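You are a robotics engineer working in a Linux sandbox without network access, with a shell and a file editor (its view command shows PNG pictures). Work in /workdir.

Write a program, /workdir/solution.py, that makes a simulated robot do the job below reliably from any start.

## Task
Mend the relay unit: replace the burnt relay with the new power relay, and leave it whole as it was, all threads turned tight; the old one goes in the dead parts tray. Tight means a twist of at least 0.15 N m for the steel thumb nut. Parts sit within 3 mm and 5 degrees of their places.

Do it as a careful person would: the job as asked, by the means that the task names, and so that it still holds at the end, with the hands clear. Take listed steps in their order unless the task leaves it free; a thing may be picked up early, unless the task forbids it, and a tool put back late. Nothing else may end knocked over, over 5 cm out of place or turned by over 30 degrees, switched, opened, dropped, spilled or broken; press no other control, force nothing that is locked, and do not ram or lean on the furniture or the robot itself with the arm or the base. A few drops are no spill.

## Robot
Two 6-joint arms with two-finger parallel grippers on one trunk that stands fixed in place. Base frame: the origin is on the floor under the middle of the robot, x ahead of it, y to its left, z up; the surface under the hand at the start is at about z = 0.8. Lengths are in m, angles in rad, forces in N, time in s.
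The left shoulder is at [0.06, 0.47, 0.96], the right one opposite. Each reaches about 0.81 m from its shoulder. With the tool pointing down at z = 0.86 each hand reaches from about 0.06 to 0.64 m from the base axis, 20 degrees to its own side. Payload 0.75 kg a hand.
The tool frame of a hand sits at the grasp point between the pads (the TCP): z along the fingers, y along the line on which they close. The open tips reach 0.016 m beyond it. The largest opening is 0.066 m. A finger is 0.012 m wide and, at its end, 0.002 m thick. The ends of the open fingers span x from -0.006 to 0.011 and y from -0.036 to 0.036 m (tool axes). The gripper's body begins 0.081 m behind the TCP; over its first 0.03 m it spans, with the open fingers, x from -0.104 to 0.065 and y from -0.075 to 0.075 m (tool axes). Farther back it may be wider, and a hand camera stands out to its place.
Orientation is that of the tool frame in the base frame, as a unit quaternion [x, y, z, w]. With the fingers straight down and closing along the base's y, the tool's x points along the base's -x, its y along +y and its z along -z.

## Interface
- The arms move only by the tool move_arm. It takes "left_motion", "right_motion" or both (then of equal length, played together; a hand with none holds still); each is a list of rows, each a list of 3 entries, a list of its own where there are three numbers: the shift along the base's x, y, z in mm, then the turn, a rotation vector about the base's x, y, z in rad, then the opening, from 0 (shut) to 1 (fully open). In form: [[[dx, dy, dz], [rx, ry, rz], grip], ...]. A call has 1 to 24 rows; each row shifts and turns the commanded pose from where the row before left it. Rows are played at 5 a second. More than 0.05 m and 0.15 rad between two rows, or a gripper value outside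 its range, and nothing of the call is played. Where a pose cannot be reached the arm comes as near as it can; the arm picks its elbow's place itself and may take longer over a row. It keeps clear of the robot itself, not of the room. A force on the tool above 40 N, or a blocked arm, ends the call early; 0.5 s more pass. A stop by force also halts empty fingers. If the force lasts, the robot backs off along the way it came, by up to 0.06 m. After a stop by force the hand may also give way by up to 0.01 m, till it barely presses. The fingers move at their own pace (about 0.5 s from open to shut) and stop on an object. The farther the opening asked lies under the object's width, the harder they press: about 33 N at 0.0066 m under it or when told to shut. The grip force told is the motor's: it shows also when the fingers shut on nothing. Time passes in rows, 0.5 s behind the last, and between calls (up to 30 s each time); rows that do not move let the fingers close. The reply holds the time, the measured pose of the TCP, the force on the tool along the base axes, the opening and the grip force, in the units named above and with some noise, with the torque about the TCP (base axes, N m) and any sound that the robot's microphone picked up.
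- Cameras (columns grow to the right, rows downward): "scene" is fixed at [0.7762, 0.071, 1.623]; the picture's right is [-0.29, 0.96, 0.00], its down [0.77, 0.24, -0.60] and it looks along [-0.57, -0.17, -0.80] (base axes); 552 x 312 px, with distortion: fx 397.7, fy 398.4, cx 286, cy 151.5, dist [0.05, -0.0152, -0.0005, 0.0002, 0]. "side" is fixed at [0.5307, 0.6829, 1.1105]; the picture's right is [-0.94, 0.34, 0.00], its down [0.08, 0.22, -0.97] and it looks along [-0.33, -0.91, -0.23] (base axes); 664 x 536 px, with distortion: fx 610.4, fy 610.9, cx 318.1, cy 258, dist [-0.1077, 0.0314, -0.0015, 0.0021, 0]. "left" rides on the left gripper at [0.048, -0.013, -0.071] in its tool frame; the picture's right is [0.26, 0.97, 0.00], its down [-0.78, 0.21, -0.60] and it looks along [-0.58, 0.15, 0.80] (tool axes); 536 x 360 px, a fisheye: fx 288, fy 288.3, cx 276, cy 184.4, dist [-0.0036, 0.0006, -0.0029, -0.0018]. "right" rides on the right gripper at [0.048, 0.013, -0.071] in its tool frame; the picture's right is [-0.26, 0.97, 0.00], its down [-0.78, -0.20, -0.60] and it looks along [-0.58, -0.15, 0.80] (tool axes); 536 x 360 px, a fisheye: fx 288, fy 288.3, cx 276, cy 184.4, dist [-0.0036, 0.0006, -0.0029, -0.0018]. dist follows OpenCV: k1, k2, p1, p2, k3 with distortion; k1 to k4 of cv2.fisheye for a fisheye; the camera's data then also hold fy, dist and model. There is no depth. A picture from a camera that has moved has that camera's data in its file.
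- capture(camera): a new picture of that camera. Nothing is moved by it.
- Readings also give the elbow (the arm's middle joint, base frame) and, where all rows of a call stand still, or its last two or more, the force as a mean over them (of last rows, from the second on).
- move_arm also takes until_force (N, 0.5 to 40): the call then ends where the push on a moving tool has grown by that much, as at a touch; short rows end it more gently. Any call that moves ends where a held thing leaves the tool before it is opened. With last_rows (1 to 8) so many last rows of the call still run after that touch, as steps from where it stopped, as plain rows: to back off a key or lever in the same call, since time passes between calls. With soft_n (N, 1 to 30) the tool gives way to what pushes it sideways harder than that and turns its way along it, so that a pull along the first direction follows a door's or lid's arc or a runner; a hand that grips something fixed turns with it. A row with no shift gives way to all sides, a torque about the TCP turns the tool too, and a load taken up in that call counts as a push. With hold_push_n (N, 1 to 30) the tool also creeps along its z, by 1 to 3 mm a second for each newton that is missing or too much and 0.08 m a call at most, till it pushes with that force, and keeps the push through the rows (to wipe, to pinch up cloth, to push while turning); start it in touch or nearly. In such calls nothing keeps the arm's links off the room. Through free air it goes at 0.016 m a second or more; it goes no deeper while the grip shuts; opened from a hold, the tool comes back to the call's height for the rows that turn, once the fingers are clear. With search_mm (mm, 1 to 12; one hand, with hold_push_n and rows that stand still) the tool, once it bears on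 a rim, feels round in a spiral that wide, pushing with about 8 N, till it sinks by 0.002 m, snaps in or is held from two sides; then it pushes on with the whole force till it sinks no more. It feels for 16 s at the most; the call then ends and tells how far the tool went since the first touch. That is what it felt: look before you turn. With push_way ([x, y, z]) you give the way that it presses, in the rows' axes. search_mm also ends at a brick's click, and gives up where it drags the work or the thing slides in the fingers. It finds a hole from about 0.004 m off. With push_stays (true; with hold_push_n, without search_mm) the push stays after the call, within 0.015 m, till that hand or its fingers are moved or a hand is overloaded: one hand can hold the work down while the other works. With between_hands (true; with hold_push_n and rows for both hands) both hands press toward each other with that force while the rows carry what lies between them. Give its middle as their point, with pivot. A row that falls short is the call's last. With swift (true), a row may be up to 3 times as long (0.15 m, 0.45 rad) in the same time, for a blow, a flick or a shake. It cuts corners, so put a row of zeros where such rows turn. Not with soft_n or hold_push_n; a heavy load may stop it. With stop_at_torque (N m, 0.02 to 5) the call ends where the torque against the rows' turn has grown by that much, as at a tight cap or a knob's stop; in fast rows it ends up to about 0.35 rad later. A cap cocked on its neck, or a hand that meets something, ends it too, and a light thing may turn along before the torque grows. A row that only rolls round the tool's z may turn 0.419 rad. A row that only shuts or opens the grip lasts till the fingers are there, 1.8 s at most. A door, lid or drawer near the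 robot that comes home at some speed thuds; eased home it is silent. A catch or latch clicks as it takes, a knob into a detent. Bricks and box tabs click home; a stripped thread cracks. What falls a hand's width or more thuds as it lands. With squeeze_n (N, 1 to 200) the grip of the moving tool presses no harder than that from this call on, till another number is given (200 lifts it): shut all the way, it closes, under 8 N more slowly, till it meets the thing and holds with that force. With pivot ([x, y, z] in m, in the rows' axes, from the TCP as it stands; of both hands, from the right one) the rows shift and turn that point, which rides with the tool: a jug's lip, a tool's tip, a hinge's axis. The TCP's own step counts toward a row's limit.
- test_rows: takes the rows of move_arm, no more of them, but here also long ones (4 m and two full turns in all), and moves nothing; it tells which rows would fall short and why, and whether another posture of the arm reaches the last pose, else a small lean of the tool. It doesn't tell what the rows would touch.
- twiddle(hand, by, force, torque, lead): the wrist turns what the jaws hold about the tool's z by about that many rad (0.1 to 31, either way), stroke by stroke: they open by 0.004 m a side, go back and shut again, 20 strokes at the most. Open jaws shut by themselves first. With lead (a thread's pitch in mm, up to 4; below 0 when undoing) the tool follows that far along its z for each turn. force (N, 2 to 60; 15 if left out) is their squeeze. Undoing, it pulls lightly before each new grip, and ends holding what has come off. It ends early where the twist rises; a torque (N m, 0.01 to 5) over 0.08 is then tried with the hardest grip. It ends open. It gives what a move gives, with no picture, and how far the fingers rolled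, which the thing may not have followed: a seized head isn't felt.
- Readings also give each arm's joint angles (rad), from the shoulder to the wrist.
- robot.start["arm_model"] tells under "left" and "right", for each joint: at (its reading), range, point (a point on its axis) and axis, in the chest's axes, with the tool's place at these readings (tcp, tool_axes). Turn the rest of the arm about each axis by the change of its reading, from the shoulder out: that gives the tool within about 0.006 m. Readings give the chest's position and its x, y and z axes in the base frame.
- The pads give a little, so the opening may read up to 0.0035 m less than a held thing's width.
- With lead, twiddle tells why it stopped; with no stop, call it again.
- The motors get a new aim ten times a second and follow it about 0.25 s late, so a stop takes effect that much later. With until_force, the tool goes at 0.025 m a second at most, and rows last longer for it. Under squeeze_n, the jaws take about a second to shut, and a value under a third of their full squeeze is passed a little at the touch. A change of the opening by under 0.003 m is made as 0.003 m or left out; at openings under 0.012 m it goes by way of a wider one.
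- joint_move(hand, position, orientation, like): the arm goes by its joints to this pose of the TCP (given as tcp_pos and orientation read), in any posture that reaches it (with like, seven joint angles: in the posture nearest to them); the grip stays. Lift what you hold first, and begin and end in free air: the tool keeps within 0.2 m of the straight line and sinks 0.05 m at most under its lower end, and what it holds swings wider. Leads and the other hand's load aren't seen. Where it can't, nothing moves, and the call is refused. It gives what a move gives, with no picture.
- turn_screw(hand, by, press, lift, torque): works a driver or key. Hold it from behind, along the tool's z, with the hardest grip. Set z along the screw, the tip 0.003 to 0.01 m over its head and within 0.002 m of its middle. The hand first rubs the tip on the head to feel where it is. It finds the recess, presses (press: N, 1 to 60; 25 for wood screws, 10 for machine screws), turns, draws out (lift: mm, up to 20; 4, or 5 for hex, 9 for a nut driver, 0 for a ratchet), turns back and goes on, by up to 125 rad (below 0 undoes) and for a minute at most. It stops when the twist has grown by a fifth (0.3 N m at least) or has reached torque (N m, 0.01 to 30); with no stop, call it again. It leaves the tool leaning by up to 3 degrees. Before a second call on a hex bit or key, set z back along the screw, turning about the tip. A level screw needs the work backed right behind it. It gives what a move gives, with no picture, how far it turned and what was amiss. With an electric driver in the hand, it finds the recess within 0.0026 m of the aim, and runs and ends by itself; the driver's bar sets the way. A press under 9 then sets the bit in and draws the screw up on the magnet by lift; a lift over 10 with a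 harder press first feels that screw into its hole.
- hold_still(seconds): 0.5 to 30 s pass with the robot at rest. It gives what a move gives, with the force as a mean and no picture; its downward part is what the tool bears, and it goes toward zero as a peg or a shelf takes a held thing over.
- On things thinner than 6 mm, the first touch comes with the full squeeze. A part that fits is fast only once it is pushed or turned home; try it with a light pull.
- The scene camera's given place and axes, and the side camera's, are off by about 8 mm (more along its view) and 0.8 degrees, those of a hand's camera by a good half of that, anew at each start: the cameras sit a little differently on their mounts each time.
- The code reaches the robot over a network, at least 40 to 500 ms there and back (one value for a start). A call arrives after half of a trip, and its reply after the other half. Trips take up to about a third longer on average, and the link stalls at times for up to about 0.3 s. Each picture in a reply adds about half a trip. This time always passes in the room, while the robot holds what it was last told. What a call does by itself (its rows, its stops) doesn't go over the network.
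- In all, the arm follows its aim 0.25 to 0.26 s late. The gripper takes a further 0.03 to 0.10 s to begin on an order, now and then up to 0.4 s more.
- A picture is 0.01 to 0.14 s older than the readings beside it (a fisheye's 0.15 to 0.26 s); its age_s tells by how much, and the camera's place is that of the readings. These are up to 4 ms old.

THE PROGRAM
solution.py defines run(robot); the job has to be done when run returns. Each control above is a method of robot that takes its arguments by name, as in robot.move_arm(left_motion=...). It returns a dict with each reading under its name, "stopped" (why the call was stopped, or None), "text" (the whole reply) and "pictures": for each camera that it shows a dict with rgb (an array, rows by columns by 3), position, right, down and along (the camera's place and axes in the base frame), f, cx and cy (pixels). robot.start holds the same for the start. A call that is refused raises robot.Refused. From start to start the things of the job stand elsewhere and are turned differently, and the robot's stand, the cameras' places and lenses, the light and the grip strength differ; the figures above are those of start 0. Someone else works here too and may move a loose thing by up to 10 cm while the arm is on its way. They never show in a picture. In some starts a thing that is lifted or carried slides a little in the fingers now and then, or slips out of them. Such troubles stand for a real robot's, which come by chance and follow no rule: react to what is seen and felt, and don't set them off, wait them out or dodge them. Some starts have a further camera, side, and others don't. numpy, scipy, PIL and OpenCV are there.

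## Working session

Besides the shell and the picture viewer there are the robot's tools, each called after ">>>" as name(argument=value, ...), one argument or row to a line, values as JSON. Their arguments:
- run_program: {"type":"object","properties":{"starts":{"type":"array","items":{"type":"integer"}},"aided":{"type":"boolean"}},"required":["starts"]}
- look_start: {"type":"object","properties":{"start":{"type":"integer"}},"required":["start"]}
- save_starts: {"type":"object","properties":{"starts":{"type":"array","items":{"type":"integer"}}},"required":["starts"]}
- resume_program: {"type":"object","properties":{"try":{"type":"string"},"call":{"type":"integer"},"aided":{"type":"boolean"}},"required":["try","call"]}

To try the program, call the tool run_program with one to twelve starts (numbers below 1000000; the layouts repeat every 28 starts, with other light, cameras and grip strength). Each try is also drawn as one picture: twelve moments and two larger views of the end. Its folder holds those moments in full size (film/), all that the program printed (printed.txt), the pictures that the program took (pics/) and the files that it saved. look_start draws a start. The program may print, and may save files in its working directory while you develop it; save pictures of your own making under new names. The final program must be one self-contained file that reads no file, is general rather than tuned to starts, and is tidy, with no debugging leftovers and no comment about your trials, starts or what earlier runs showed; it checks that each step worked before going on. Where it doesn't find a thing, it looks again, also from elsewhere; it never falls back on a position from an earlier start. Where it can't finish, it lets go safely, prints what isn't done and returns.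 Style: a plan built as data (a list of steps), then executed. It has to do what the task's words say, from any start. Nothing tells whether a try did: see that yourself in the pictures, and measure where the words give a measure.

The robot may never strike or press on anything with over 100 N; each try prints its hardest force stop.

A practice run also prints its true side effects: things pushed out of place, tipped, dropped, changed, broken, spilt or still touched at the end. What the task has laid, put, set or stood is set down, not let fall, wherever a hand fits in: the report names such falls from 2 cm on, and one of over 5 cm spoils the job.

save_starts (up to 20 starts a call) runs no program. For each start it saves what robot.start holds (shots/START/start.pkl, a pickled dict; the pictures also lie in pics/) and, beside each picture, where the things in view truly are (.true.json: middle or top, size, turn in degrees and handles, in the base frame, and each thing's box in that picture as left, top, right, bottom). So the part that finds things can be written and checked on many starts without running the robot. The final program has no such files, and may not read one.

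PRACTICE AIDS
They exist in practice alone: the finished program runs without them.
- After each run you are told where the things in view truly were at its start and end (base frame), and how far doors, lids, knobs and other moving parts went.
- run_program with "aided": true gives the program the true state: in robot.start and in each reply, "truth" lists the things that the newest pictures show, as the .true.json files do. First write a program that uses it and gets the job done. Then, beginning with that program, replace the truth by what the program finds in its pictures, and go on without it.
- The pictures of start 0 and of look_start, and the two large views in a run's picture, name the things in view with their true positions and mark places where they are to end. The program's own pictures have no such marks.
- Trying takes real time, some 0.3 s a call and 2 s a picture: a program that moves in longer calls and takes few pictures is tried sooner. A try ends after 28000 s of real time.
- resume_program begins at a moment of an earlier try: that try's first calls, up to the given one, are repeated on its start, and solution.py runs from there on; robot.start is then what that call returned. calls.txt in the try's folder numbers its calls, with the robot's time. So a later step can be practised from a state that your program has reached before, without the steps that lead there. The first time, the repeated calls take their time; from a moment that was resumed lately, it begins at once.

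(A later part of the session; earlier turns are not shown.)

```bash
cd /workdir && sed -n 290,325p src/f_job.py; cat src/e_hand.py
```

```text
    def lay_relay_out(self):
        """Lays the relay flat on free bench, its pins to the right."""
        hand = self.right
        if not hand.load:
            self.take_lying_relay(self.side_grip(0.042), 0.008)
        closing, axis = hand.tool[:3, 1], hand.carried[:3, 2]
        upper = np.cross(closing, axis) * np.sign(-np.cross(closing, axis) @ hand.tool[:3, 2])
        frame = np.c_[np.cross(axis, upper), axis, upper]
        thickness = 0.028 if hand.width < 0.025 else 0.024
        place = pose(frame.T @ hand.carried[:3, :3], self.spare + [0, -0.01, thickness / 2])
        hand.put_down(place @ inv(RELAY_MIDDLE))

    def tip_relay_up(self):
        """Takes the flat relay at a slant, turns it a quarter and stands it on its pins."""
        hand, M = self.right, self.relay.pose @ RELAY_MIDDLE
        pins = unit(M[:3, 2] * [-1, -1, 0])
        R = np.c_[pins, np.cross(pins, UP), -UP] @ rot([0, 0.61, 0])
        self.take_lying_relay(pose(R, M[:3, 3] + pins * 0.004 - UP * 0.003) @ inv(PAD), 0.004, UP)
        lying = hand.carried
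        standing = turned(lying, swing_to(lying[:3, 2], UP))
        hand.put_down(pose(standing[:3, :3], self.spare + [0, 0.14, 0]), floor=0.885)

    def stand_relay(self):
        """Brings the new relay onto its pins, so that it can be taken from above."""
        hand = self.use(self.right)
        for _ in range(5):
            if not hand.load:
                self.find_relay()
            M = self.relay.pose @ RELAY_MIDDLE
            if not hand.load and M[2, 2] > 0.95:
                return
            if not hand.load and M[1, 2] > 0.93 and norm(M[:2, 3] - self.spare[:2]) < 0.04:
                self.tip_relay_up()
            else:
                self.lay_relay_out()
        raise Trouble("the new relay does not stay upright")


# ---------------------------------------------------------------- hands

PAD = shift(0.004, 0, 0.016)
HALF_TURN = np.radians(np.arange(-90, 90, 4))
STANDING = [0.006, 0.006, 0.003, 0.007, 0.007, 0.05]
CLOSING_IN = (12, 8, 5, 3, 2, 2)


class Thing:
    """Something that is looked for and handled.

    It is found again by its outline at `level`, tried at `turns` and with its origin on each of
    `floors`. The fingers find it `width` wide and carry it at the height `carry`; `slop` tells
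    how far it may shift in them.
    """

    def __init__(self, name, shape, level=0.0, turns=HALF_TURN, floors=(BENCH,), width=0.0, carry=0.0, slop=None):
        self.name, self.shape, self.level, self.turns, self.floors = name, shape, level, turns, floors
        self.width, self.carry, self.slop = width, carry, slop
        self.pose, self.fitted, self.lost = None, True, False

    def refit(self, shot, guesses):
        """Takes the best pose that the picture bears out; tells whether there is one."""
        spread = np.multiply(STANDING, [1, 1, 2, 6, 6, 1] if self.lost else 1)
        fit = best_fit(self.shape, [(shot, shot.pose)], map(levelled, guesses), spread, CLOSING_IN)
        if fit.score > 0.66 and fit.count > 35:
            self.pose = fit.pose
        return self.pose is fit.pose

    def search(self, shot, span):
        places = [shift(z=floor - self.pose[2, 3]) @ self.pose for floor in self.floors]
        return self.refit(shot, [guess for near in places
                                 for guess in spot_flat(shot, self.shape, self.level, near, span, self.turns)])


class Hand(Arm):
    """An arm and its load; `hold` is the load's pose in the tool frame."""

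    def __init__(self, link, hand):
        super().__init__(link, hand)
        self.load, self.hold = None, None

    def play(self, steps, **options):
        reply = super().play(steps, **options)
        surprise = reply["stopped"] and not options
        if surprise:
            self.link.call("hold_still", seconds=1.0)
        if self.load and self.width < 0.6 * self.load.width:
            thing, self.load = self.load, None
            thing.pose, thing.lost = self.carried, True
            self.set_grip(thing.width + 0.014)
            self.slide(UP * 0.03)
            raise Trouble(f"the {thing.name} slipped out of the {self.hand} hand")
        if surprise:
            raise Trouble(f"the {self.hand} arm was stopped: {reply['stopped']}")
        return reply

    @property
    def carried(self):
        return self.tool @ self.hold

    def look(self):
        """A steady picture; the load is measured in it, then masked."""
        self.link.call("hold_still", seconds=0.5)
        shot = self.shoot()
        if self.load and self.load.slop:
            guesses = [shift(*self.tool[2, :3] * -sunk * MM) @ self.hold for sunk in (0, 2.5, 5, 7.5, 10, 12.5)]
            fit = best_fit(self.load.shape, [(shot, self.mount)], guesses, self.load.slop)
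            if fit.score > 0.7:
                self.hold = fit.pose
        if self.load:
            shot.hide(apply(self.carried, self.load.shape.points), 5)
        return shot

    def view(self, point, back, height, roll=0.0):
        """A pose for looking at a point: so far back from it, at this height."""
        R = spin(self.bearing(point) + roll)
        return self.leaned(pose(R @ DOWN, np.r_[point[:2], height] - R[:, 0] * back), spare=0.008)

    def within_roll(self, T):
        """This pose, rolled just enough to keep the wrist off its stops."""
        roll = self.roll_at(T)
        return T @ pose(spin(np.clip(roll, -2.95, 2.95) - roll))

    def travel(self, goal, within=0.004, floor=None):
        """Goes to a pose; a longer way leads up, across above the floor, and down."""
        floor = floor or (self.load.carry if self.load else 0.942)
        here = self.tool
        way = gap(here, goal)
        if norm(way[:2]) > 0.015 or norm(way[3:]) > 0.3:
            for T in (here, goal):
                if T[2, 3] < floor - 0.005:
                    self.go(self.leaned(shift(z=floor - T[2, 3]) @ T), 0.008)
        self.go(goal, within)

    def rest(self):
        point = self.shoulder + [0.27, 0.08 * np.sign(self.shoulder[1]), 0.1]
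        if norm(self.tool[:3, 3] - point) > 0.03:
            self.travel(self.view(point, 0, point[2]), 0.02)

    def pinch(self, thing):
        """Shuts the fingers and checks by their width that the thing is between them."""
        opening = self.width
        self.set_grip(0)
        if not -0.003 < self.width - thing.width < 0.006:
            self.set_grip(opening)
            raise Trouble(f"the {self.hand} fingers missed the {thing.name}")

    def grasp(self, thing):
        self.pinch(thing)
        self.load, self.hold, thing.lost = thing, inv(self.tool) @ thing.pose, False

    def close_in(self, grip, run=0.025, short=0.003):
        """Goes the last part of the way to a grip along the fingers, feeling for obstacles."""
        self.travel(grip @ shift(z=-run), 0.0008)
        if not self.creep(grip[:3, 3] - self.tool[:3, 3], 0.007, 5):
            self.slide(-0.001 * grip[:3, 2])
            if norm(grip[:3, 3] - self.tool[:3, 3]) > short + 0.001:
                self.slide(-run * grip[:3, 2])
                raise Trouble(f"something is in the way of the {self.hand} fingers")

    def release(self, back=0.03):
        """Lets go, and backs off along the fingers."""
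        self.load.pose, self.load = self.carried, None
        self.set_grip(self.width + 0.016)
        self.slide(-back * self.tool[:3, 2])

    def put_down(self, place, floor=None):
        """Lowers the load until it bears on its place, and lets go."""
        self.travel(self.leaned(shift(z=0.022) @ place @ inv(self.hold)), 0.003, floor)
        self.look()
        height = self.carried[2, 3] - place[2, 3]
        if self.creep(-UP * (height - 0.008), 0.006, 5) and self.creep(-UP * 0.02, 0.002, 4.5):
            raise Trouble(f"the {self.load.name} found nothing to stand on")
        if self.carried[2, 3] - place[2, 3] > 0.016:
            raise Trouble(f"something is in the way of the {self.load.name}")
        self.release()
```

```bash
cd /workdir && cat src/c_arm.py src/d_cal.py
```

```text
# ---------------------------------------------------------------- arms

class Arm:
    """One arm, moved by true poses: joint offsets and friction are made up for."""

    JOINTS = [0, 1, 3, 4, 5, 6]
    HAND, REACH = 0.2, 0.598
    SLACK = np.array([4.0, 0.0, 8.0, 3.6, 3.2, 4.0]) * 1e-3

    def __init__(self, link, hand):
        self.link, self.hand = link, hand
        start = link.reply
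        model = start["arm_model"][hand]
        chest = np.array(start["chest position"])
        self.home = pose(rot(rotvec(np.array(model["tool_axes"]).T)), model["tcp"] + chest)
        self.points = np.array(model["point"])[self.JOINTS] + chest
        axes = unit(np.array(model["axis"])[self.JOINTS])
        self.signs = np.r_[np.ones(5), np.sign(axes[5] @ self.home[:3, 2])]
        self.axes = axes * self.signs[:, None]
        self.zero = np.array(model["at"])[self.JOINTS] * self.signs
        self.shoulder = self.points[1]
        self.offsets, self.bias = np.zeros(6), np.eye(4)
        self.lag = np.zeros(6)
        self.grip = 1.0
        self.axis = -UP
        self.read_mount = inv(self.read_pose()) @ camera_pose(start["pictures"][hand])
        self.mount = self.read_mount.copy()

    def read(self, name):
        return np.array(self.link.reply[self.hand + "_" + name])

    def read_pose(self):
        return pose(Rotation.from_quat(self.read("orientation")).as_matrix(), self.read("tcp_pos"))

    @property
    def width(self):
        return float(self.read("gripper_width"))

    def chain(self, q):
        """Tool pose and Jacobian at these joint angles."""
        T, points, axes = np.eye(4), np.zeros((6, 3)), np.zeros((6, 3))
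        for j, R in enumerate(rot(self.axes * (q - self.zero)[:, None])):
            points[j], axes[j] = apply(T, self.points[j]), T[:3, :3] @ self.axes[j]
            T = T @ pose(R, self.points[j] - R @ self.points[j])
        T = T @ self.home
        return T, np.c_[np.cross(axes, T[:3, 3] - points), axes].T

    def solve(self, T, q):
        """Joint angles near q for a tool pose, and what they fall short by."""
        for _ in range(40):
            now, J = self.chain(q)
            error = gap(now, T)
            if np.abs(error).max() < 1e-5:
                break
            step = np.linalg.solve(J.T @ J + 1e-5 * np.eye(6), J.T @ error)
            q = q + step * min(1.0, 0.4 / np.abs(step).max())
        return q, np.abs(error).max()

    def joints(self, read_pose=None):
        seed = self.read("joint angles")[self.JOINTS] * self.signs
        return self.solve(self.read_pose() if read_pose is None else read_pose, seed)[0]

    def tool_at(self, q):
        """The tool's true pose at these joint readings."""
        return self.bias @ self.chain(q + self.offsets)[0]

    def readings_at(self, T, q):
        """The joint readings, near q, at which the tool truly has this pose."""
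        return self.solve(inv(self.bias) @ T, q + self.offsets)[0] - self.offsets

    @property
    def tool(self):
        return self.tool_at(self.joints())

    def slack(self, T):
        """Half the dead band of each joint; the shoulder's grows with its load."""
        slack = self.SLACK.copy()
        slack[1] = 0.0013 + 0.0215 * norm((T[:3, 3] - self.shoulder)[:2])
        return slack

    def bearing(self, point):
        """Direction from the shoulder to a point, seen from above."""
        return np.arctan2(point[1] - self.shoulder[1], point[0] - self.shoulder[0])

    def stretch(self, T):
        return norm(apply(inv(self.bias) @ T, [0, 0, -self.HAND]) - self.shoulder)

    def leaned(self, T, pivot=None, axis=None, spare=0.0):
        """This pose, leaned about the pivot just enough to bring it within reach."""
        pivot = shift(*(T[:3, 3] if pivot is None else pivot))
        inward = spin(self.bearing(T[:3, 3]))[:, 1] * -1
        axis = inward if axis is None else axis * np.sign(axis @ inward)
        for angle in np.arange(0, 0.8, 0.005):
            leaned = pivot @ pose(rot(axis * angle)) @ inv(pivot) @ T
            if self.stretch(leaned) < self.REACH - spare:
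                return leaned
        raise Trouble(f"the {self.hand} hand does not reach there")

    def roll_at(self, T):
        """The wrist's roll at this pose."""
        seed = np.array([self.zero[0], 0, 1.2, 0, 1.3, 0])
        turned = self.bearing(T[:3, 3]) - self.bearing(self.home[:3, 3])
        seed[0] += turned * self.axes[0, 2]
        seed[5] = rotvec(self.chain(seed)[0][:3, :3].T @ T[:3, :3])[2]
        return wrap(self.readings_at(T, seed)[5])

    def route(self, goal, step, detour=0.0):
        """Poses and joint readings along the straight line, unwinding the wrist if need be."""
        q, start = self.joints(), self.tool
        way, swing = goal[:3, 3] - start[:3, 3], swing_to(start[:3, 2], goal[:3, 2])
        roll = rotvec((rot(swing) @ start[:3, :3]).T @ goal[:3, :3])[2] + detour
        count = int(max(norm(way) / step, np.hypot(norm(swing), roll) / 0.125)) + 1
        route = []
        for share in np.arange(1, count + 1) / count:
            T = moved(start, np.r_[way, swing] * share) @ pose(spin(roll * share))
            q = self.readings_at(T, q)
            route.append((T, q))
        if abs(q[5]) > np.pi and not detour:
            return self.route(goal, step, wrap(q[5]) - q[5])
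        return route

    def follow(self, goal, step):
        """Moves once along the straight line to a true pose; the arm's sag stays in its plane."""
        route, q = self.route(goal, step), self.joints()
        lag, aims, count = self.lag, [q + self.lag], len(route)
        for T, joints in route:
            last, q = q, joints
            lag = np.clip(lag + 10 * (q - last), -self.slack(T), self.slack(T))
            aims.append(q + lag)
        sag = swing_to(self.chain(aims[0])[0][:3, 2], self.axis)
        poses = [turned(self.chain(aim)[0], rot(self.axes[0] * (aim[0] - aims[0][0])) @ sag) for aim in aims]
        steps = [gap(a, b) for a, b in zip(poses, poses[1:])]
        steps[-1:] = [steps[-1] * 0.65, steps[-1] * 0.35] if count > 1 else steps[-1:]
        self.play(steps + [np.zeros(6)])
        self.note_lag(lag, q - self.joints(), self.slack(goal))

    def slide(self, way, step=0.012):
        """Shifts the tool without a turn of its aim, which is the steadier kind of move."""
        q = self.joints()
        T, J = self.chain(q + self.offsets)
        slack, to_joints = self.slack(T), inv(J)[:, :3]
        count = int(norm(way) / step) + 1
        aims = np.outer(np.arange(1, count + 1) / count, way)
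        wanted = aims.copy()
        for _ in range(200):
            lags = self.lag + aims @ to_joints.T
            aims += 0.3 * (wanted - (lags - np.clip(lags, -slack, slack)) @ J[:3].T)
        steps = np.diff(np.vstack([np.zeros(3), aims, aims[-1]]), axis=0)
        self.play(np.c_[steps, 0 * steps])
        lag = np.clip(lags[-1], -slack, slack)
        self.note_lag(lag, q + lags[-1] - lag - self.joints(), slack)

    def note_lag(self, lag, short, slack):
        """Keeps where each joint rests in its dead band; one that was dragged is at the edge."""
        dragged = np.abs(lag) > 0.99 * slack
        self.lag = np.clip(lag + np.where(dragged, 0.2, 1.0) * short, -slack, slack)

    def go(self, goal, within=0.004, step=0.03):
        """Moves to a true pose and corrects until the tool is that near to it."""
        for _ in range(3):
            self.follow(goal, step)
            if norm(gap(self.tool, goal)[3:]) < (0.012 if within < 0.004 else 0.06):
                break
        self.settle(goal[:3, 3], within)
        if norm(gap(self.tool, goal) * [1, 1, 1, 0.05, 0.05, 0.05]) > within + 0.008:
            raise Trouble(f"the {self.hand} hand did not get to its place")

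    def settle(self, point, within):
        for _ in range(10):
            way = point - self.tool[:3, 3]
            if norm(way * [1, 1, 0.5]) < within or norm(self.read("force")) > 25:
                break
            self.slide(way)

    def creep(self, way, stride, force):
        """Shifts the tool stride by stride, up or down; tells whether it got there unhindered."""
        start, along = self.tool[:3, 3], unit(way)
        for _ in range(int(2 * norm(way) / stride) + 3):
            before = self.tool[:3, 3]
            rest = (start + way - before) @ along
            if rest < 0.0007:
                return True
            asked = min(rest, stride)
            self.slide(along * asked + 0.7 * (start + way - before - along * rest), 0.005)
            push = -self.read("force")[2] * np.sign(along[2]) - force
            if push > 8 or push > 0 and (self.tool[:3, 3] - before) @ along < 0.5 * asked:
                break
        return False

    def set_grip(self, width):
        self.grip = float(np.clip(width / 0.066, 0, 1))
        self.play(np.zeros((2, 6)))

    def shoot(self, masked=True):
        """A picture of the hand's camera, with its true place and the fingers masked."""
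        shot = Picture(self.link.robot.capture(camera=self.hand)["pictures"][self.hand])
        shot.joints = self.joints(shot.pose @ inv(self.read_mount))
        shot.width = self.width
        return self.place(shot) if masked else shot

    def place(self, shot):
        shot.pose = self.tool_at(shot.joints) @ self.mount
        shot.hidden = finger_mask(shot, self.mount, shot.width, 3)
        shot.balance(shot.smooth[~grown(~shot.hidden, 12)])
        return shot

    def rolls(self, angle, rise=0.0, pace=0.4):
        """Steps that roll the wrist alone, by this angle about the tool's z."""
        count = int(abs(angle) / pace) + 1
        return [np.r_[UP * rise, self.axis * angle] / count] * count

    def wind(self, angle):
        self.play(self.rolls(angle - self.joints()[5]))

    def find_axis(self, end):
        """Rolls half a turn, up to this wrist angle, to learn the axis of the commanded pose."""
        self.wind(end - np.sign(end) * np.pi)
        before = self.read_pose()[:3, 2]
        self.play(self.rolls(np.sign(end) * np.pi))
        self.axis = unit(self.axis + (self.read_pose()[:3, 2] - before) / 2)

    def play(self, steps, **options):
        rows = []
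        for step in steps:
            turn = 0.41 if norm(np.cross(step[3:], self.axis)) < 1e-6 else 0.145
            parts = int(max(norm(step[:3]) / 0.048, norm(step[3:]) / turn)) + 1
            rows += [[(step[:3] / parts / MM).tolist(), (step[3:] / parts).tolist(), self.grip]] * parts
            self.axis = rot(step[3:]) @ self.axis
        for first in range(0, len(rows), 24):
            motion = {self.hand + "_motion": rows[first:first + 24]}
            reply = self.link.call("move_arm", **motion, **options)
            if reply["stopped"]:
                self.axis = self.read_pose()[:3, 2]
                break
        return reply


class Link:
    """The line to the robot; it keeps the newest readings."""

    def __init__(self, robot):
        self.robot, self.reply = robot, robot.start

    def call(self, control, **arguments):
        self.reply = getattr(self.robot, control)(**arguments)
        return self.reply

    def overview(self, camera):
        """A picture of a fixed camera, balanced on the robot's grey plinth."""
        picture = Picture(self.robot.capture(camera=camera)["pictures"][camera])
        plinth = picture.pixels(np.mgrid[0.02:0.18:9j, -0.35:0.35:30j, 0.83:0.83:1j].reshape(3, -1).T)
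        picture.balance(picture.colours(plinth[picture.inside(plinth)]))
        return picture



def calibrate(arm, mount, sightings, anchor):
    """Fits the joint offsets and the camera's turn to sightings of the standing unit.

    A sighting is (joint readings, the unit's pose in the camera's frame).
    Returns the unit's pose and how far off each sighting is, in standard errors.
    """
    tips, top = shift(0.004, 0, 0.008), shift(z=0.07)
    spread = [0.01, 0.006, 0.006, 0.05, 0.03, 0.05] + [0.0003] * 3 + [0.005] * 3 + [0.03, 0.03, 0.03]

    def unpack(x):
        return (x[:6], tips @ moved(np.eye(4), x[6:12]) @ inv(tips) @ mount,
                anchor @ pose(spin(x[14]), [x[12], x[13], 0]))

    def misses(x):
        offsets, new_mount, place = unpack(x)
        rows = [gap(place @ top, arm.chain(q + offsets)[0] @ new_mount @ seen @ top)
                / ([0.0007] * 3 + [0.004] * 3) for q, seen in sightings]
        return np.r_[np.ravel(rows), x / spread]

    x = np.r_[arm.offsets, np.zeros(9)]
    result = least_squares(misses, x, loss="soft_l1", x_scale=0.01, max_nfev=25)
    arm.offsets, arm.mount, place = unpack(result.x)
    return place, np.abs(result.fun[:-15]).reshape(-1, 6).max(1)


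def learn_arm(arm, shots, shape, anchor):
    """Calibrates an arm on its pictures of the closed unit; returns the unit's pose."""
    mount, score = find_mount(shots, arm.read_mount)
    if score < 0.6:
        raise Trouble(f"the {arm.hand} camera does not show the fingers clearly")
    arm.mount, arm.bias, place = mount, np.eye(4), anchor
    for rough in (True, False):
        sightings = []
        for shot in map(arm.place, shots):
            guesses = [inv(shot.pose) @ place]
            for _ in range(2 if rough else 1):
                guesses.append(align_cover(shot, guesses[-1]))
            fit = best_fit(shape, [(shot, np.eye(4))], guesses, [0.02] * 3 + [0.2] * 3, (10, 6, 4, 2.5, 2))
            if fit.score > 0.65:
                sightings.append((shot.joints, fit.pose))
        if len(sightings) < (2 if rough else 4):
            raise Trouble(f"the {arm.hand} camera does not show the unit where it was")
        place, errors = calibrate(arm, mount, sightings, anchor)
    while errors.max() > 4:
        if len(sightings) == 4:
            raise Trouble(f"the {arm.hand} camera's views of the unit disagree")
        del sightings[errors.argmax()]
        place, errors = calibrate(arm, mount, sightings, anchor)
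    return place
```

```bash
cd /workdir && cat src/a_geom.py src/b_vision.py
```

```text
"""Mends the relay unit: nuts off, cover off, relays swapped, cover on, nuts tight."""
import cv2
import numpy as np
from scipy.ndimage import map_coordinates
from scipy.optimize import least_squares
from scipy.spatial.transform import Rotation

MM = 0.001
BENCH = 0.8
HANDS = ("right", "left")
UP = np.array([0.0, 0.0, 1.0])
DOWN = np.diag([-1.0, 1.0, -1.0])
inv = np.linalg.inv
norm = np.linalg.norm


class Trouble(Exception):
    """A step did not work."""


# ---------------------------------------------------------------- geometry

def rot(vector):
    return Rotation.from_rotvec(vector).as_matrix()


def rotvec(R):
    return Rotation.from_matrix(R).as_rotvec()


def spin(angle):
    return rot(UP * angle)


def pose(R=np.eye(3), p=(0, 0, 0)):
    T = np.eye(4)
    T[:3, :3], T[:3, 3] = R, p
    return T


def shift(x=0.0, y=0.0, z=0.0):
    return pose(p=(x, y, z))


def apply(T, points):
    return np.asarray(points, float) @ T[:3, :3].T + T[:3, 3]


def unit(v):
    return v / (norm(v, axis=-1, keepdims=True) + 1e-12)


def swing_to(a, b):
    """The least turn that takes direction a to direction b."""
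    axis = np.cross(a, b)
    return unit(axis) * np.arctan2(norm(axis), np.dot(a, b))


def wrap(angle, period=2 * np.pi):
    return (angle + period / 2) % period - period / 2


def heading(T):
    return np.arctan2(T[1, 0], T[0, 0])


def gap(A, B):
    """Shift and turn, in base axes, that lead from pose A to pose B."""
    return np.r_[B[:3, 3] - A[:3, 3], rotvec(B[:3, :3] @ A[:3, :3].T)]


def moved(T, step):
    return pose(rot(step[3:]) @ T[:3, :3], T[:3, 3] + step[:3])


def turned(T, turn):
    return pose(rot(turn) @ T[:3, :3], T[:3, 3])


def levelled(T):
    return pose(spin(heading(T)), T[:3, 3])


def squared(T, *ways):
    """Turns a pose the least so that one of its axes lies along each of these directions."""
    for way in ways:
        along = way @ T[:3, :3]
        nearest = np.abs(along).argmax()
        T = turned(T, swing_to(T[:3, nearest] * np.sign(along[nearest]), way))
    return T


# ---------------------------------------------------------------- pictures

def camera_pose(data):
    axes = np.array([data["right"], data["down"], data["along"]]).T
    return pose(rot(rotvec(axes)), data["position"])


class Picture:
    """A picture with its lens; `pose` is the camera's place in the base frame."""

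    def __init__(self, data):
        self.rgb = data["rgb"]
        self.size = np.array(self.rgb.shape[1::-1])
        self.focal = np.array([data["f"], data.get("fy", data["f"])])
        self.centre = np.array([data["cx"], data["cy"]])
        self.dist = np.array(data.get("dist", np.zeros(5)), float)
        self.fisheye = data.get("model") == "fisheye"
        self.smooth = cv2.GaussianBlur(self.rgb.astype(np.float32), (0, 0), 0.6)
        self.pose = camera_pose(data)
        self.hidden = np.zeros(self.rgb.shape[:2], bool)
        self.grey = np.zeros(3)

    def project(self, points):
        """Pixels of points given in the camera's frame."""
        k, xy, z = self.dist, points[..., :2], points[..., 2:]
        if self.fisheye:
            r = norm(xy, axis=-1, keepdims=True) + 1e-12
            t = np.minimum(np.arctan2(r, z), 1.45)
            s = t * t
            flat = xy / r * t * (1 + s * (k[0] + s * (k[1] + s * (k[2] + s * k[3]))))
        else:
            flat = np.clip(xy / np.maximum(z, 1e-3), -1.2, 1.2)
            s = (flat * flat).sum(-1, keepdims=True)
            skew = 2 * (flat @ k[[3, 2]])[..., None]
            flat = flat * (1 + s * (k[0] + s * (k[1] + s * k[4])) + skew) + s * k[[3, 2]]
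        return flat * self.focal + self.centre

    def pixels(self, points):
        """Pixels of points given in the base frame."""
        return self.project(apply(inv(self.pose), points))

    def rays(self, pixels):
        """Directions of pixels, in the camera's frame."""
        flat = ((np.reshape(pixels, (-1, 2)) - self.centre) / self.focal)[:, None]
        lens = cv2.fisheye if self.fisheye else cv2
        flat = lens.undistortPoints(flat, np.eye(3), self.dist)[:, 0]
        return unit(np.c_[flat, np.ones(len(flat))])

    def on_level(self, pixels, z):
        """Where these pixels meet the level plane at height z."""
        rays, eye = self.rays(pixels) @ self.pose[:3, :3].T, self.pose[:3, 3]
        return eye + rays * (z - eye[2]) / np.minimum(rays[:, 2:], -0.02)

    def inside(self, pixels, margin=4):
        ok = ((pixels > margin) & (pixels < self.size - 1 - margin)).all(-1)
        return ok & ~self.pick(self.hidden, pixels)

    def pick(self, image, pixels):
        index = np.clip(np.rint(pixels).astype(int), 0, self.size - 1)
        return image[index[..., 1], index[..., 0]]

    def colours(self, pixels):
        where = [pixels[..., 1], pixels[..., 0]]
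        return np.stack([map_coordinates(self.smooth[..., c], where, order=1, mode="nearest")
                         for c in range(3)], -1)

    def edges(self, pixels, normals, reach):
        """Offset and strength of the likeliest edge along each normal."""
        offsets = np.arange(-reach - 1, reach + 1.01, 0.5)
        lines = pixels[:, None] + normals[:, None] * offsets[:, None]
        across = (normals[:, ::-1] * [-1, 1])[:, None]
        profile = sum(self.colours(lines + across * a) for a in (-1, 0, 1)) / 3
        slope = norm(profile[:, 2:] - profile[:, :-2], axis=2)
        before, here, after, offsets = slope[:, :-2], slope[:, 1:-1], slope[:, 2:], offsets[2:-2]
        merit = np.sqrt(here) * np.exp(-0.5 * (offsets / (0.8 * reach)) ** 2)
        merit *= (here >= before) & (here >= after)
        best = np.arange(len(pixels)), merit.argmax(1)
        bend = np.minimum(before[best] - 2 * here[best] + after[best], -1e-6)
        fine = np.clip(0.25 * (before[best] - after[best]) / bend, -0.5, 0.5)
        return offsets[best[1]] + fine, here[best] * (merit[best] > 0)

    def silhouette(self, points):
        """Mask of the convex body with these outline points (camera frame)."""
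        mask = np.zeros(self.rgb.shape[:2], np.uint8)
        hull = cv2.convexHull(np.rint(self.project(points)).astype(np.int32))
        return cv2.fillConvexPoly(mask, hull, 1)

    def hide(self, points, margin):
        """Masks the convex body with these outline points (base frame)."""
        self.hidden |= grown(self.silhouette(apply(inv(self.pose), points)), margin)

    def balance(self, grey):
        """Takes the colour cast out, given the colours of something grey."""
        self.grey = np.log(np.median(grey, 0) + 3)

    def hues(self, blur):
        """Per pixel: red against blue, green against both, and brightness; all as logarithms."""
        r, g, b = (np.log(cv2.GaussianBlur(self.smooth, (0, 0), blur) + 3) - self.grey).transpose(2, 0, 1)
        return r - b, g - (r + b) / 2, g

    def green(self):
        warm, green, _ = self.hues(1.0)
        return (green > 0.06) & (np.abs(warm) < 0.25) & ~self.hidden

    def orange(self):
        """Orange, or the yellow that glare makes of it."""
        warm, green, _ = self.hues(0.4)
        glare = (warm / 2 + green > 0.12) & (self.smooth[..., 0] > 0.88 * self.smooth[..., 0].max())
        return (glare | (warm > 0.42) & (warm / 2 - green > 0.16)) & ~self.hidden


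def grown(mask, radius):
    disc = cv2.getStructuringElement(cv2.MORPH_ELLIPSE, (2 * radius + 1,) * 2)
    return cv2.dilate(mask.astype(np.uint8), disc) > 0


# ---------------------------------------------------------------- shapes

class Shape:
    """Edge points and convex solids of a thing, in its own frame; drawn in mm."""

    def __init__(self, step=3.0):
        self.step = step
        self.points, self.ways, self.solids = np.zeros((0, 3)), np.zeros((0, 3)), []

    def add(self, points, ways):
        self.points = np.vstack([self.points, points * MM])
        self.ways = np.vstack([self.ways, unit(ways)])
        return self

    def line(self, a, b):
        a, way = np.array(a, float), np.subtract(b, a)
        trim = min(1 / norm(way), 0.25)
        shares = np.linspace(trim, 1 - trim, max(2, int(norm(way) / self.step)))[:, None]
        return self.add(a + shares * way, way + 0 * shares)

    def loop(self, corners):
        for i, corner in enumerate(corners):
            self.line(corners[i - 1], corner)
        return self

    def rect(self, x0, x1, y0, y1, z):
        return self.loop([(x0, y0, z), (x1, y0, z), (x1, y1, z), (x0, y1, z)])

    def ring(self, x, y, z, radius):
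        count = max(12, int(2 * np.pi * radius / min(self.step, 2)))
        a = np.linspace(0, 2 * np.pi, count, endpoint=False)
        spokes = np.c_[np.cos(a), np.sin(a), 0 * a]
        return self.add([x, y, z] + radius * spokes, np.cross(UP, spokes))

    def block(self, x0, x1, y0, y1, z0, z1):
        limits = np.array([x1, y1, z1, -x0, -y0, -z0]) * MM
        self.solids.append((np.vstack([np.eye(3), -np.eye(3)]), limits))
        return self

    def drum(self, x, y, z0, z1, radius):
        a = np.linspace(0, 2 * np.pi, 16, endpoint=False)
        spokes = np.c_[np.cos(a), np.sin(a), 0 * a]
        limits = np.r_[spokes[:, :2] @ [x, y] + radius, z1, -z0] * MM
        self.solids.append((np.vstack([spokes, UP, -UP]), limits))
        return self

    def box(self, x0, x1, y0, y1, z0, z1):
        for x in (x0, x1):
            for y in (y0, y1):
                self.line((x, y, z0), (x, y, z1))
        self.rect(x0, x1, y0, y1, z0).rect(x0, x1, y0, y1, z1)
        return self.block(x0, x1, y0, y1, z0, z1)

    def room(self, points):
        """At least how far each point is from the solids."""
        return np.min([(points @ normals.T - limits).max(1) for normals, limits in self.solids], 0)

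    def seen_from(self, eye):
        seen = np.ones(len(self.points), bool)
        for normals, limits in self.solids:
            room = limits - 0.4 * MM - self.points @ normals.T
            pace = (eye - self.points) @ normals.T
            share = room / np.where(np.abs(pace) < 1e-12, 1e-12, pace)
            enter, leave = np.where(pace < 0, share, 0), np.where(pace >= 0, share, 1)
            seen &= np.maximum(enter.max(1), 0) >= np.minimum(leave.min(1), 1)
        return seen


def outline(picture, shape, T):
    """Visible edge points of a shape at pose T (camera frame): index, pixel, normal."""
    points = apply(T, shape.points)
    pixels = picture.project(points)
    along = picture.project(points + shape.ways @ T[:3, :3].T * 1e-4) - pixels
    seen = np.flatnonzero(shape.seen_from(inv(T)[:3, 3]) & picture.inside(pixels))
    return seen, pixels[seen], unit(along[seen, ::-1] * [1, -1])


class Fit:
    """A shape's pose fitted to the edges in one or more pictures.

    `views` pairs each picture with its camera's pose in the frame of `guess`;
    `spread` tells how far the guess may be off: shifts, then turns, in the shape's axes.
    """

    def __init__(self, shape, views, guess, spread, reaches=(8, 5, 3, 2, 2)):
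        self.pose, self.score, self.count = guess, 0.0, 0
        middle = shift(*shape.points.mean(0))
        prior = 0.25 / np.square(spread)
        for reach in reaches:
            marks = []
            for picture, camera in views:
                seen, pixels, normals = outline(picture, shape, inv(camera) @ self.pose)
                offsets, strength = picture.edges(pixels, normals, reach)
                marks.append((picture, inv(camera), shape.points[seen], normals,
                              pixels + normals * offsets[:, None], np.clip(strength / 8 - 0.4, 0, 1)))
            trust = np.concatenate([mark[5] for mark in marks])
            if len(trust) < 8:
                return
            for turn in range(4):
                misses, J = map(np.concatenate, zip(*[self.misses(middle, *m[:5]) for m in marks]))
                weights = trust / (1 + (misses / max(0.45 * reach * 0.7 ** turn, 0.5)) ** 2) ** 2
                off = gap(np.eye(4), inv(guess @ middle) @ self.pose @ middle)
                self.information = J.T @ (J * weights[:, None]) + np.diag(prior)
                step = -np.linalg.solve(self.information, J.T @ (weights * misses) + prior * off)
                self.pose = self.pose @ middle @ moved(np.eye(4), step) @ inv(middle)
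        self.good = (np.abs(misses) < 1) & (trust > 0.3)
        self.score, self.count = self.good.mean(), self.good.sum()

    def misses(self, middle, picture, to_camera, points, normals, marks):
        T = to_camera @ self.pose
        seen = apply(T, points)
        pixels = picture.project(seen)
        slopes = np.stack([((picture.project(seen + axis * 1e-5) - pixels) * normals).sum(1) / 1e-5
                           for axis in T[:3, :3].T], 1)
        J = np.c_[slopes, np.cross(points - middle[:3, 3], slopes)]
        return ((pixels - marks) * normals).sum(1), J


def best_fit(shape, views, guesses, spread, reaches=(8, 5, 3, 2, 2)):
    return max((Fit(shape, views, guess, spread, reaches) for guess in guesses), key=lambda fit: fit.score)


def finger_edges(width):
    """The sharp edges of both fingers that the hand's camera sees, in the tool frame."""
    shape = Shape(2.0)
    for side in (-1, 1):
        y, flip = side * width / MM / 2, np.array([1, side, 1])
        near, far = np.array([9.13, y, 16.1]), np.array([-1.37, y, 15.9])
        shape.line(near, far)
        shape.line(near, near + 27 * flip * [0.174, 0.513, -1])
        shape.line(far, far + 37 * flip * [-0.353, 0.096, -1])
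    return shape


def finger_mask(picture, mount, width, margin):
    """The pixels that the fingers cover."""
    sections = np.array([[(9.3, 0, 16.2), (9.3, 2, 16.2), (-1.5, 2, 16), (-1.5, 0, 16)],
                         [(16.5, 3.9, -25), (16.5, 22, -25), (-16, 22, -25), (-16, 3.9, -25)],
                         [(25, 10, -66), (25, 45, -66), (-31, 45, -66), (-31, 7.8, -66)]])
    shares, mask = np.linspace(0, 1, 6)[:, None, None, None], 0
    for side in (-1, 1):
        finger = (sections * MM + [0, width / 2, 0]) * [1, side, 1]
        for corners in (finger[:2].reshape(-1, 3), finger[1:].reshape(-1, 3)):
            hull = (corners[:, None] * shares + corners * (1 - shares)).reshape(-1, 3)
            mask = mask | picture.silhouette(apply(inv(mount), hull))
    return grown(mask, margin)


def find_mount(shots, mount):
    """Where the camera sits on its hand, from the fingers in its pictures."""
    shapes = [finger_edges(shot.width) for shot in shots]
    for span, step, blur in ((18, 2.0, 3.0), (3, 0.75, 1.2)):
        ticks = np.arange(-span, span + 0.01, step) * MM
        tries = np.stack(np.meshgrid(ticks, ticks, ticks), -1).reshape(-1, 3)
        merit = 0
        for shot, shape in zip(shots, shapes):
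            grey = np.log(cv2.GaussianBlur(shot.smooth.mean(2), (0, 0), blur) + 15)
            slopes = np.dstack([cv2.Sobel(grey, cv2.CV_32F, 1, 0), cv2.Sobel(grey, cv2.CV_32F, 0, 1)])
            seen, _, normals = outline(shot, shape, inv(mount))
            points = apply(inv(mount), shape.points[seen[::2]]) - (tries @ mount[:3, :3])[:, None]
            across = (shot.pick(slopes, shot.project(points)) * normals[::2]).sum(-1)
            merit = merit + np.minimum(np.abs(across) * blur, 1.5).sum(1)
        mount = shift(*tries[merit.argmax()]) @ mount
    views = [(shot, mount) for shot in shots]
    fit = Fit(shapes[0], views, np.eye(4), [0.003] * 3 + [0.003] * 3, (4, 3, 2, 2))
    return inv(fit.pose) @ mount, fit.score


STUDS = [(-70, 12), (70, 12)]
COMPASS = [(0, 0, 0), (1, 0, 0), (-1, 0, 0), (0, 1, 0), (0, -1, 0)]


def cover_shape(nuts):
    """The cover on its base, with a nut on each of these studs."""
    shape = Shape().box(-90, 90, -60, 60, 24, 85).rect(-22, 22, -50, -38, 85.2)
    shape.rect(-23, 23, -6.2, 6.2, 104.8).rect(-23.5, 23.5, -6.2, 6.2, 85.1)
    shape.block(-23, 23, -6, 6, 85, 104.6).block(-90, 90, -60, 60, 0, 25)
    for x, y in STUDS:
        if (x, y) in nuts:
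            shape.ring(x, y, 99.9, 11.6).ring(x, y, 99.9, 3.3).drum(x, y, 85, 100, 11.6)
        else:
            shape.ring(x, y, 85.1, 4).drum(x, y, 85, 97, 3)
    return shape


def nut_shape():
    shape = Shape(1.5).ring(0, 0, 15, 11.6).ring(0, 0, 15, 3.4).ring(0, 0, 4.7, 11.8)
    return shape.drum(0, 0, 5, 15, 11.6)


def tray_shape():
    shape = Shape().rect(-65, 65, -50, 50, 24).rect(-61.3, 61.3, -46, 46, 24).rect(-61.3, 61.3, -46, 46, 4.8)
    for side in (-1, 1):
        shape.block(*sorted((side * 61.3, side * 65)), -50, 50, 0, 24)
        shape.block(-65, 65, *sorted((side * 46, side * 50)), 0, 24)
    return shape


def blobs(mask, least):
    """The pixels of each patch of a mask, largest first."""
    count, labels, stats, _ = cv2.connectedComponentsWithStats(mask.astype(np.uint8))
    order = [i for i in np.argsort(-stats[:, 4]) if i and stats[i, 4] >= least]
    return [np.argwhere(labels == i)[:, ::-1].astype(float) for i in order]


def spot_flat(picture, shape, level, near, span, turns):
    """Poses around a rough one at which the shape's edges at this level suit the picture."""
    step = 0.002 if np.ptp(shape.points[:, 0]) > 0.05 else 0.001
    flat = np.flatnonzero((np.abs(shape.points[:, 2] - level) < MM) & (np.abs(shape.ways[:, 2]) < 0.1))
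    flat = flat[::len(flat) // 80 + 1]
    rim, reach = int(norm(shape.points[flat, :2], axis=1).max() / step) + 2, int(span / step)
    ticks = np.arange(-reach - rim, reach + rim + 1) * step
    ground = np.stack(np.meshgrid(ticks, ticks, level, indexing="ij"), -1)[:, :, 0] + near[:3, 3]
    pixels = picture.pixels(ground)
    grey = cv2.GaussianBlur(np.log(picture.colours(pixels).mean(2) + 15), (0, 0), 1.0)
    slopes = np.dstack(np.gradient(grey)) * picture.inside(pixels, 8)[..., None]
    slopes /= norm(slopes, axis=2, keepdims=True) + 0.04
    found, side = [], 2 * reach + 1
    for turn in turns:
        R, merit = spin(heading(near) + turn), 0
        for point, way in zip(shape.points[flat] @ R.T, shape.ways[flat] @ R.T):
            i, j = np.rint(point[:2] / step).astype(int) + rim
            window = slopes[i:i + side, j:j + side]
            merit = merit + np.abs(window @ [way[1], -way[0]]) - np.abs(window @ way[:2])
        for _ in range(3):
            i, j = np.unravel_index(merit.argmax(), merit.shape)
            found.append((merit[i, j], pose(R, ground[i + rim, j + rim] - UP * level)))
            merit[max(i - 5, 0):i + 6, max(j - 5, 0):j + 6] = -np.inf
    return [T for _, T in sorted(found, key=lambda item: -item[0])[:6]]


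def spot_cover(picture, shape, lift=0.0):
    """The cover's pose from the green in a picture, wherever it is; None if it does not show."""
    green = cv2.morphologyEx(picture.green().astype(np.uint8), cv2.MORPH_OPEN, np.ones((3, 3)))
    hull, guesses = Shape(10).box(-90, 90, -60, 60, 24, 85).points, []
    merit = np.where(picture.hidden, 0, green * 2.0 - 1)
    for blob in blobs(green, 150)[:2]:
        x, y, _ = np.median(picture.on_level(blob, BENCH + lift + 0.07), 0)
        for turn in np.radians(np.arange(0, 180, 10)):
            def overlap(place):
                T = inv(picture.pose) @ pose(spin(turn), place)
                return (merit * picture.silhouette(apply(T, hull))).sum()
            place = np.array([x, y, BENCH + lift])
            for stride in (0.024, 0.012, 0.006, 0.003):
                place = max((place + stride * np.array(way) for way in COMPASS), key=overlap)
            guesses.append((overlap(place), turn, place))
    guesses = [pose(spin(turn + flip), place) for flip in (0, np.pi)
               for _, turn, place in sorted(guesses, key=lambda guess: -guess[0])[:3]]
    spread = [0.01, 0.01, 0.003, 0.01, 0.01, 0.1]
    return best_fit(shape, [(picture, picture.pose)], guesses, spread, (5, 3, 2, 2)) if guesses else None


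def align_cover(picture, T):
    """Shifts a rough pose of the cover (camera frame) onto the green in the picture."""
    green = np.where(picture.hidden, 0, picture.green() * 2 - 1).astype(np.float32)[::2, ::2]
    hull, best = Shape(10).box(-90, 90, -60, 60, 24, 85).points, (-np.inf,)
    for scale in (0.92, 0.96, 1, 1.04, 1.08):
        for turn in (-0.14, -0.07, 0, 0.07, 0.14):
            guess = pose(T[:3, :3] @ spin(turn), T[:3, 3] * scale)
            mask = np.zeros(np.add(green.shape, 80), np.uint8)
            corners = np.rint(picture.project(apply(guess, hull)) / 2 + 40).astype(np.int32)
            cv2.fillConvexPoly(mask, cv2.convexHull(corners), 1)
            match = cv2.matchTemplate(mask.astype(np.float32), green, cv2.TM_CCORR)
            _, merit, _, place = cv2.minMaxLoc(match)
            if merit > best[0]:
                best = merit, guess, 80 - 2 * np.array(place)
    _, guess, pixels = best
    middle = apply(guess, [0, 0, 0.085])
    ray = picture.rays(picture.project(middle) + pixels)[0]
    return pose(rot(np.cross(unit(middle), ray))) @ guess



SOCKETS = [(-48, -28), (0, -28), (48, -28)]


def add_relay(shape, x=0, y=0, z=0, label=True):
    """A relay whose pins end at this place."""
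    shape.rect(x - 13.7, x + 13.7, y - 11.8, y + 11.8, z + 45)
    for dx in (-13.8, 13.8):
        for dy in (-11.8, 11.8):
            shape.line((x + dx, y + dy, z + 10), (x + dx, y + dy, z + 44))
    if label:
        shape.rect(x - 11, x + 11, y - 9, y + 9, z + 45.1)
    return shape.block(x - 13.8, x + 13.8, y - 11.8, y + 11.8, z + 9, z + 45)


def relay_shape(label=True):
    shape = add_relay(Shape(1.5), label=label).rect(-14, 14, -12, 12, 9.2).rect(-13.9, 13.9, -11.9, 11.9, 14.2)
    for x in (-7, 7):
        for y in (-8.5, -3.5, 3.5, 8.5):
            shape.line((x, y, 0), (x, y, 9))
    return shape


def open_shape(contents):
    """The unit without its cover; each socket is empty or holds a good or a burnt relay."""
    shape = Shape().rect(-85.1, 85.1, -55.1, 55.1, 29.2).block(-90, 90, -60, 60, 0, 24)
    shape.rect(-41, 13, 23, 45, 70.6).block(-41, 13, 23, 45, 29, 70.6).block(-30, 2, 15, 53, 35, 63)
    for x in (26, 45):
        shape.ring(x, 34, 57.1, 5.4).drum(x, 34, 29, 57, 7.5)
    for x, y in STUDS:
        shape.drum(x, y, 29, 97, 4)
    for (x, y), content in zip(SOCKETS, contents):
        shape.box(x - 15, x + 15, y - 15, y + 15, 29.2, 41)
        if content != "empty":
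            add_relay(shape, x, y, 32, content == "good")
        else:
            for dx in (-7, 7):
                for dy in (-6, 6):
                    shape.rect(x + dx - 1, x + dx + 1, y + dy - 3, y + dy + 3, 41.1)
    return shape
```

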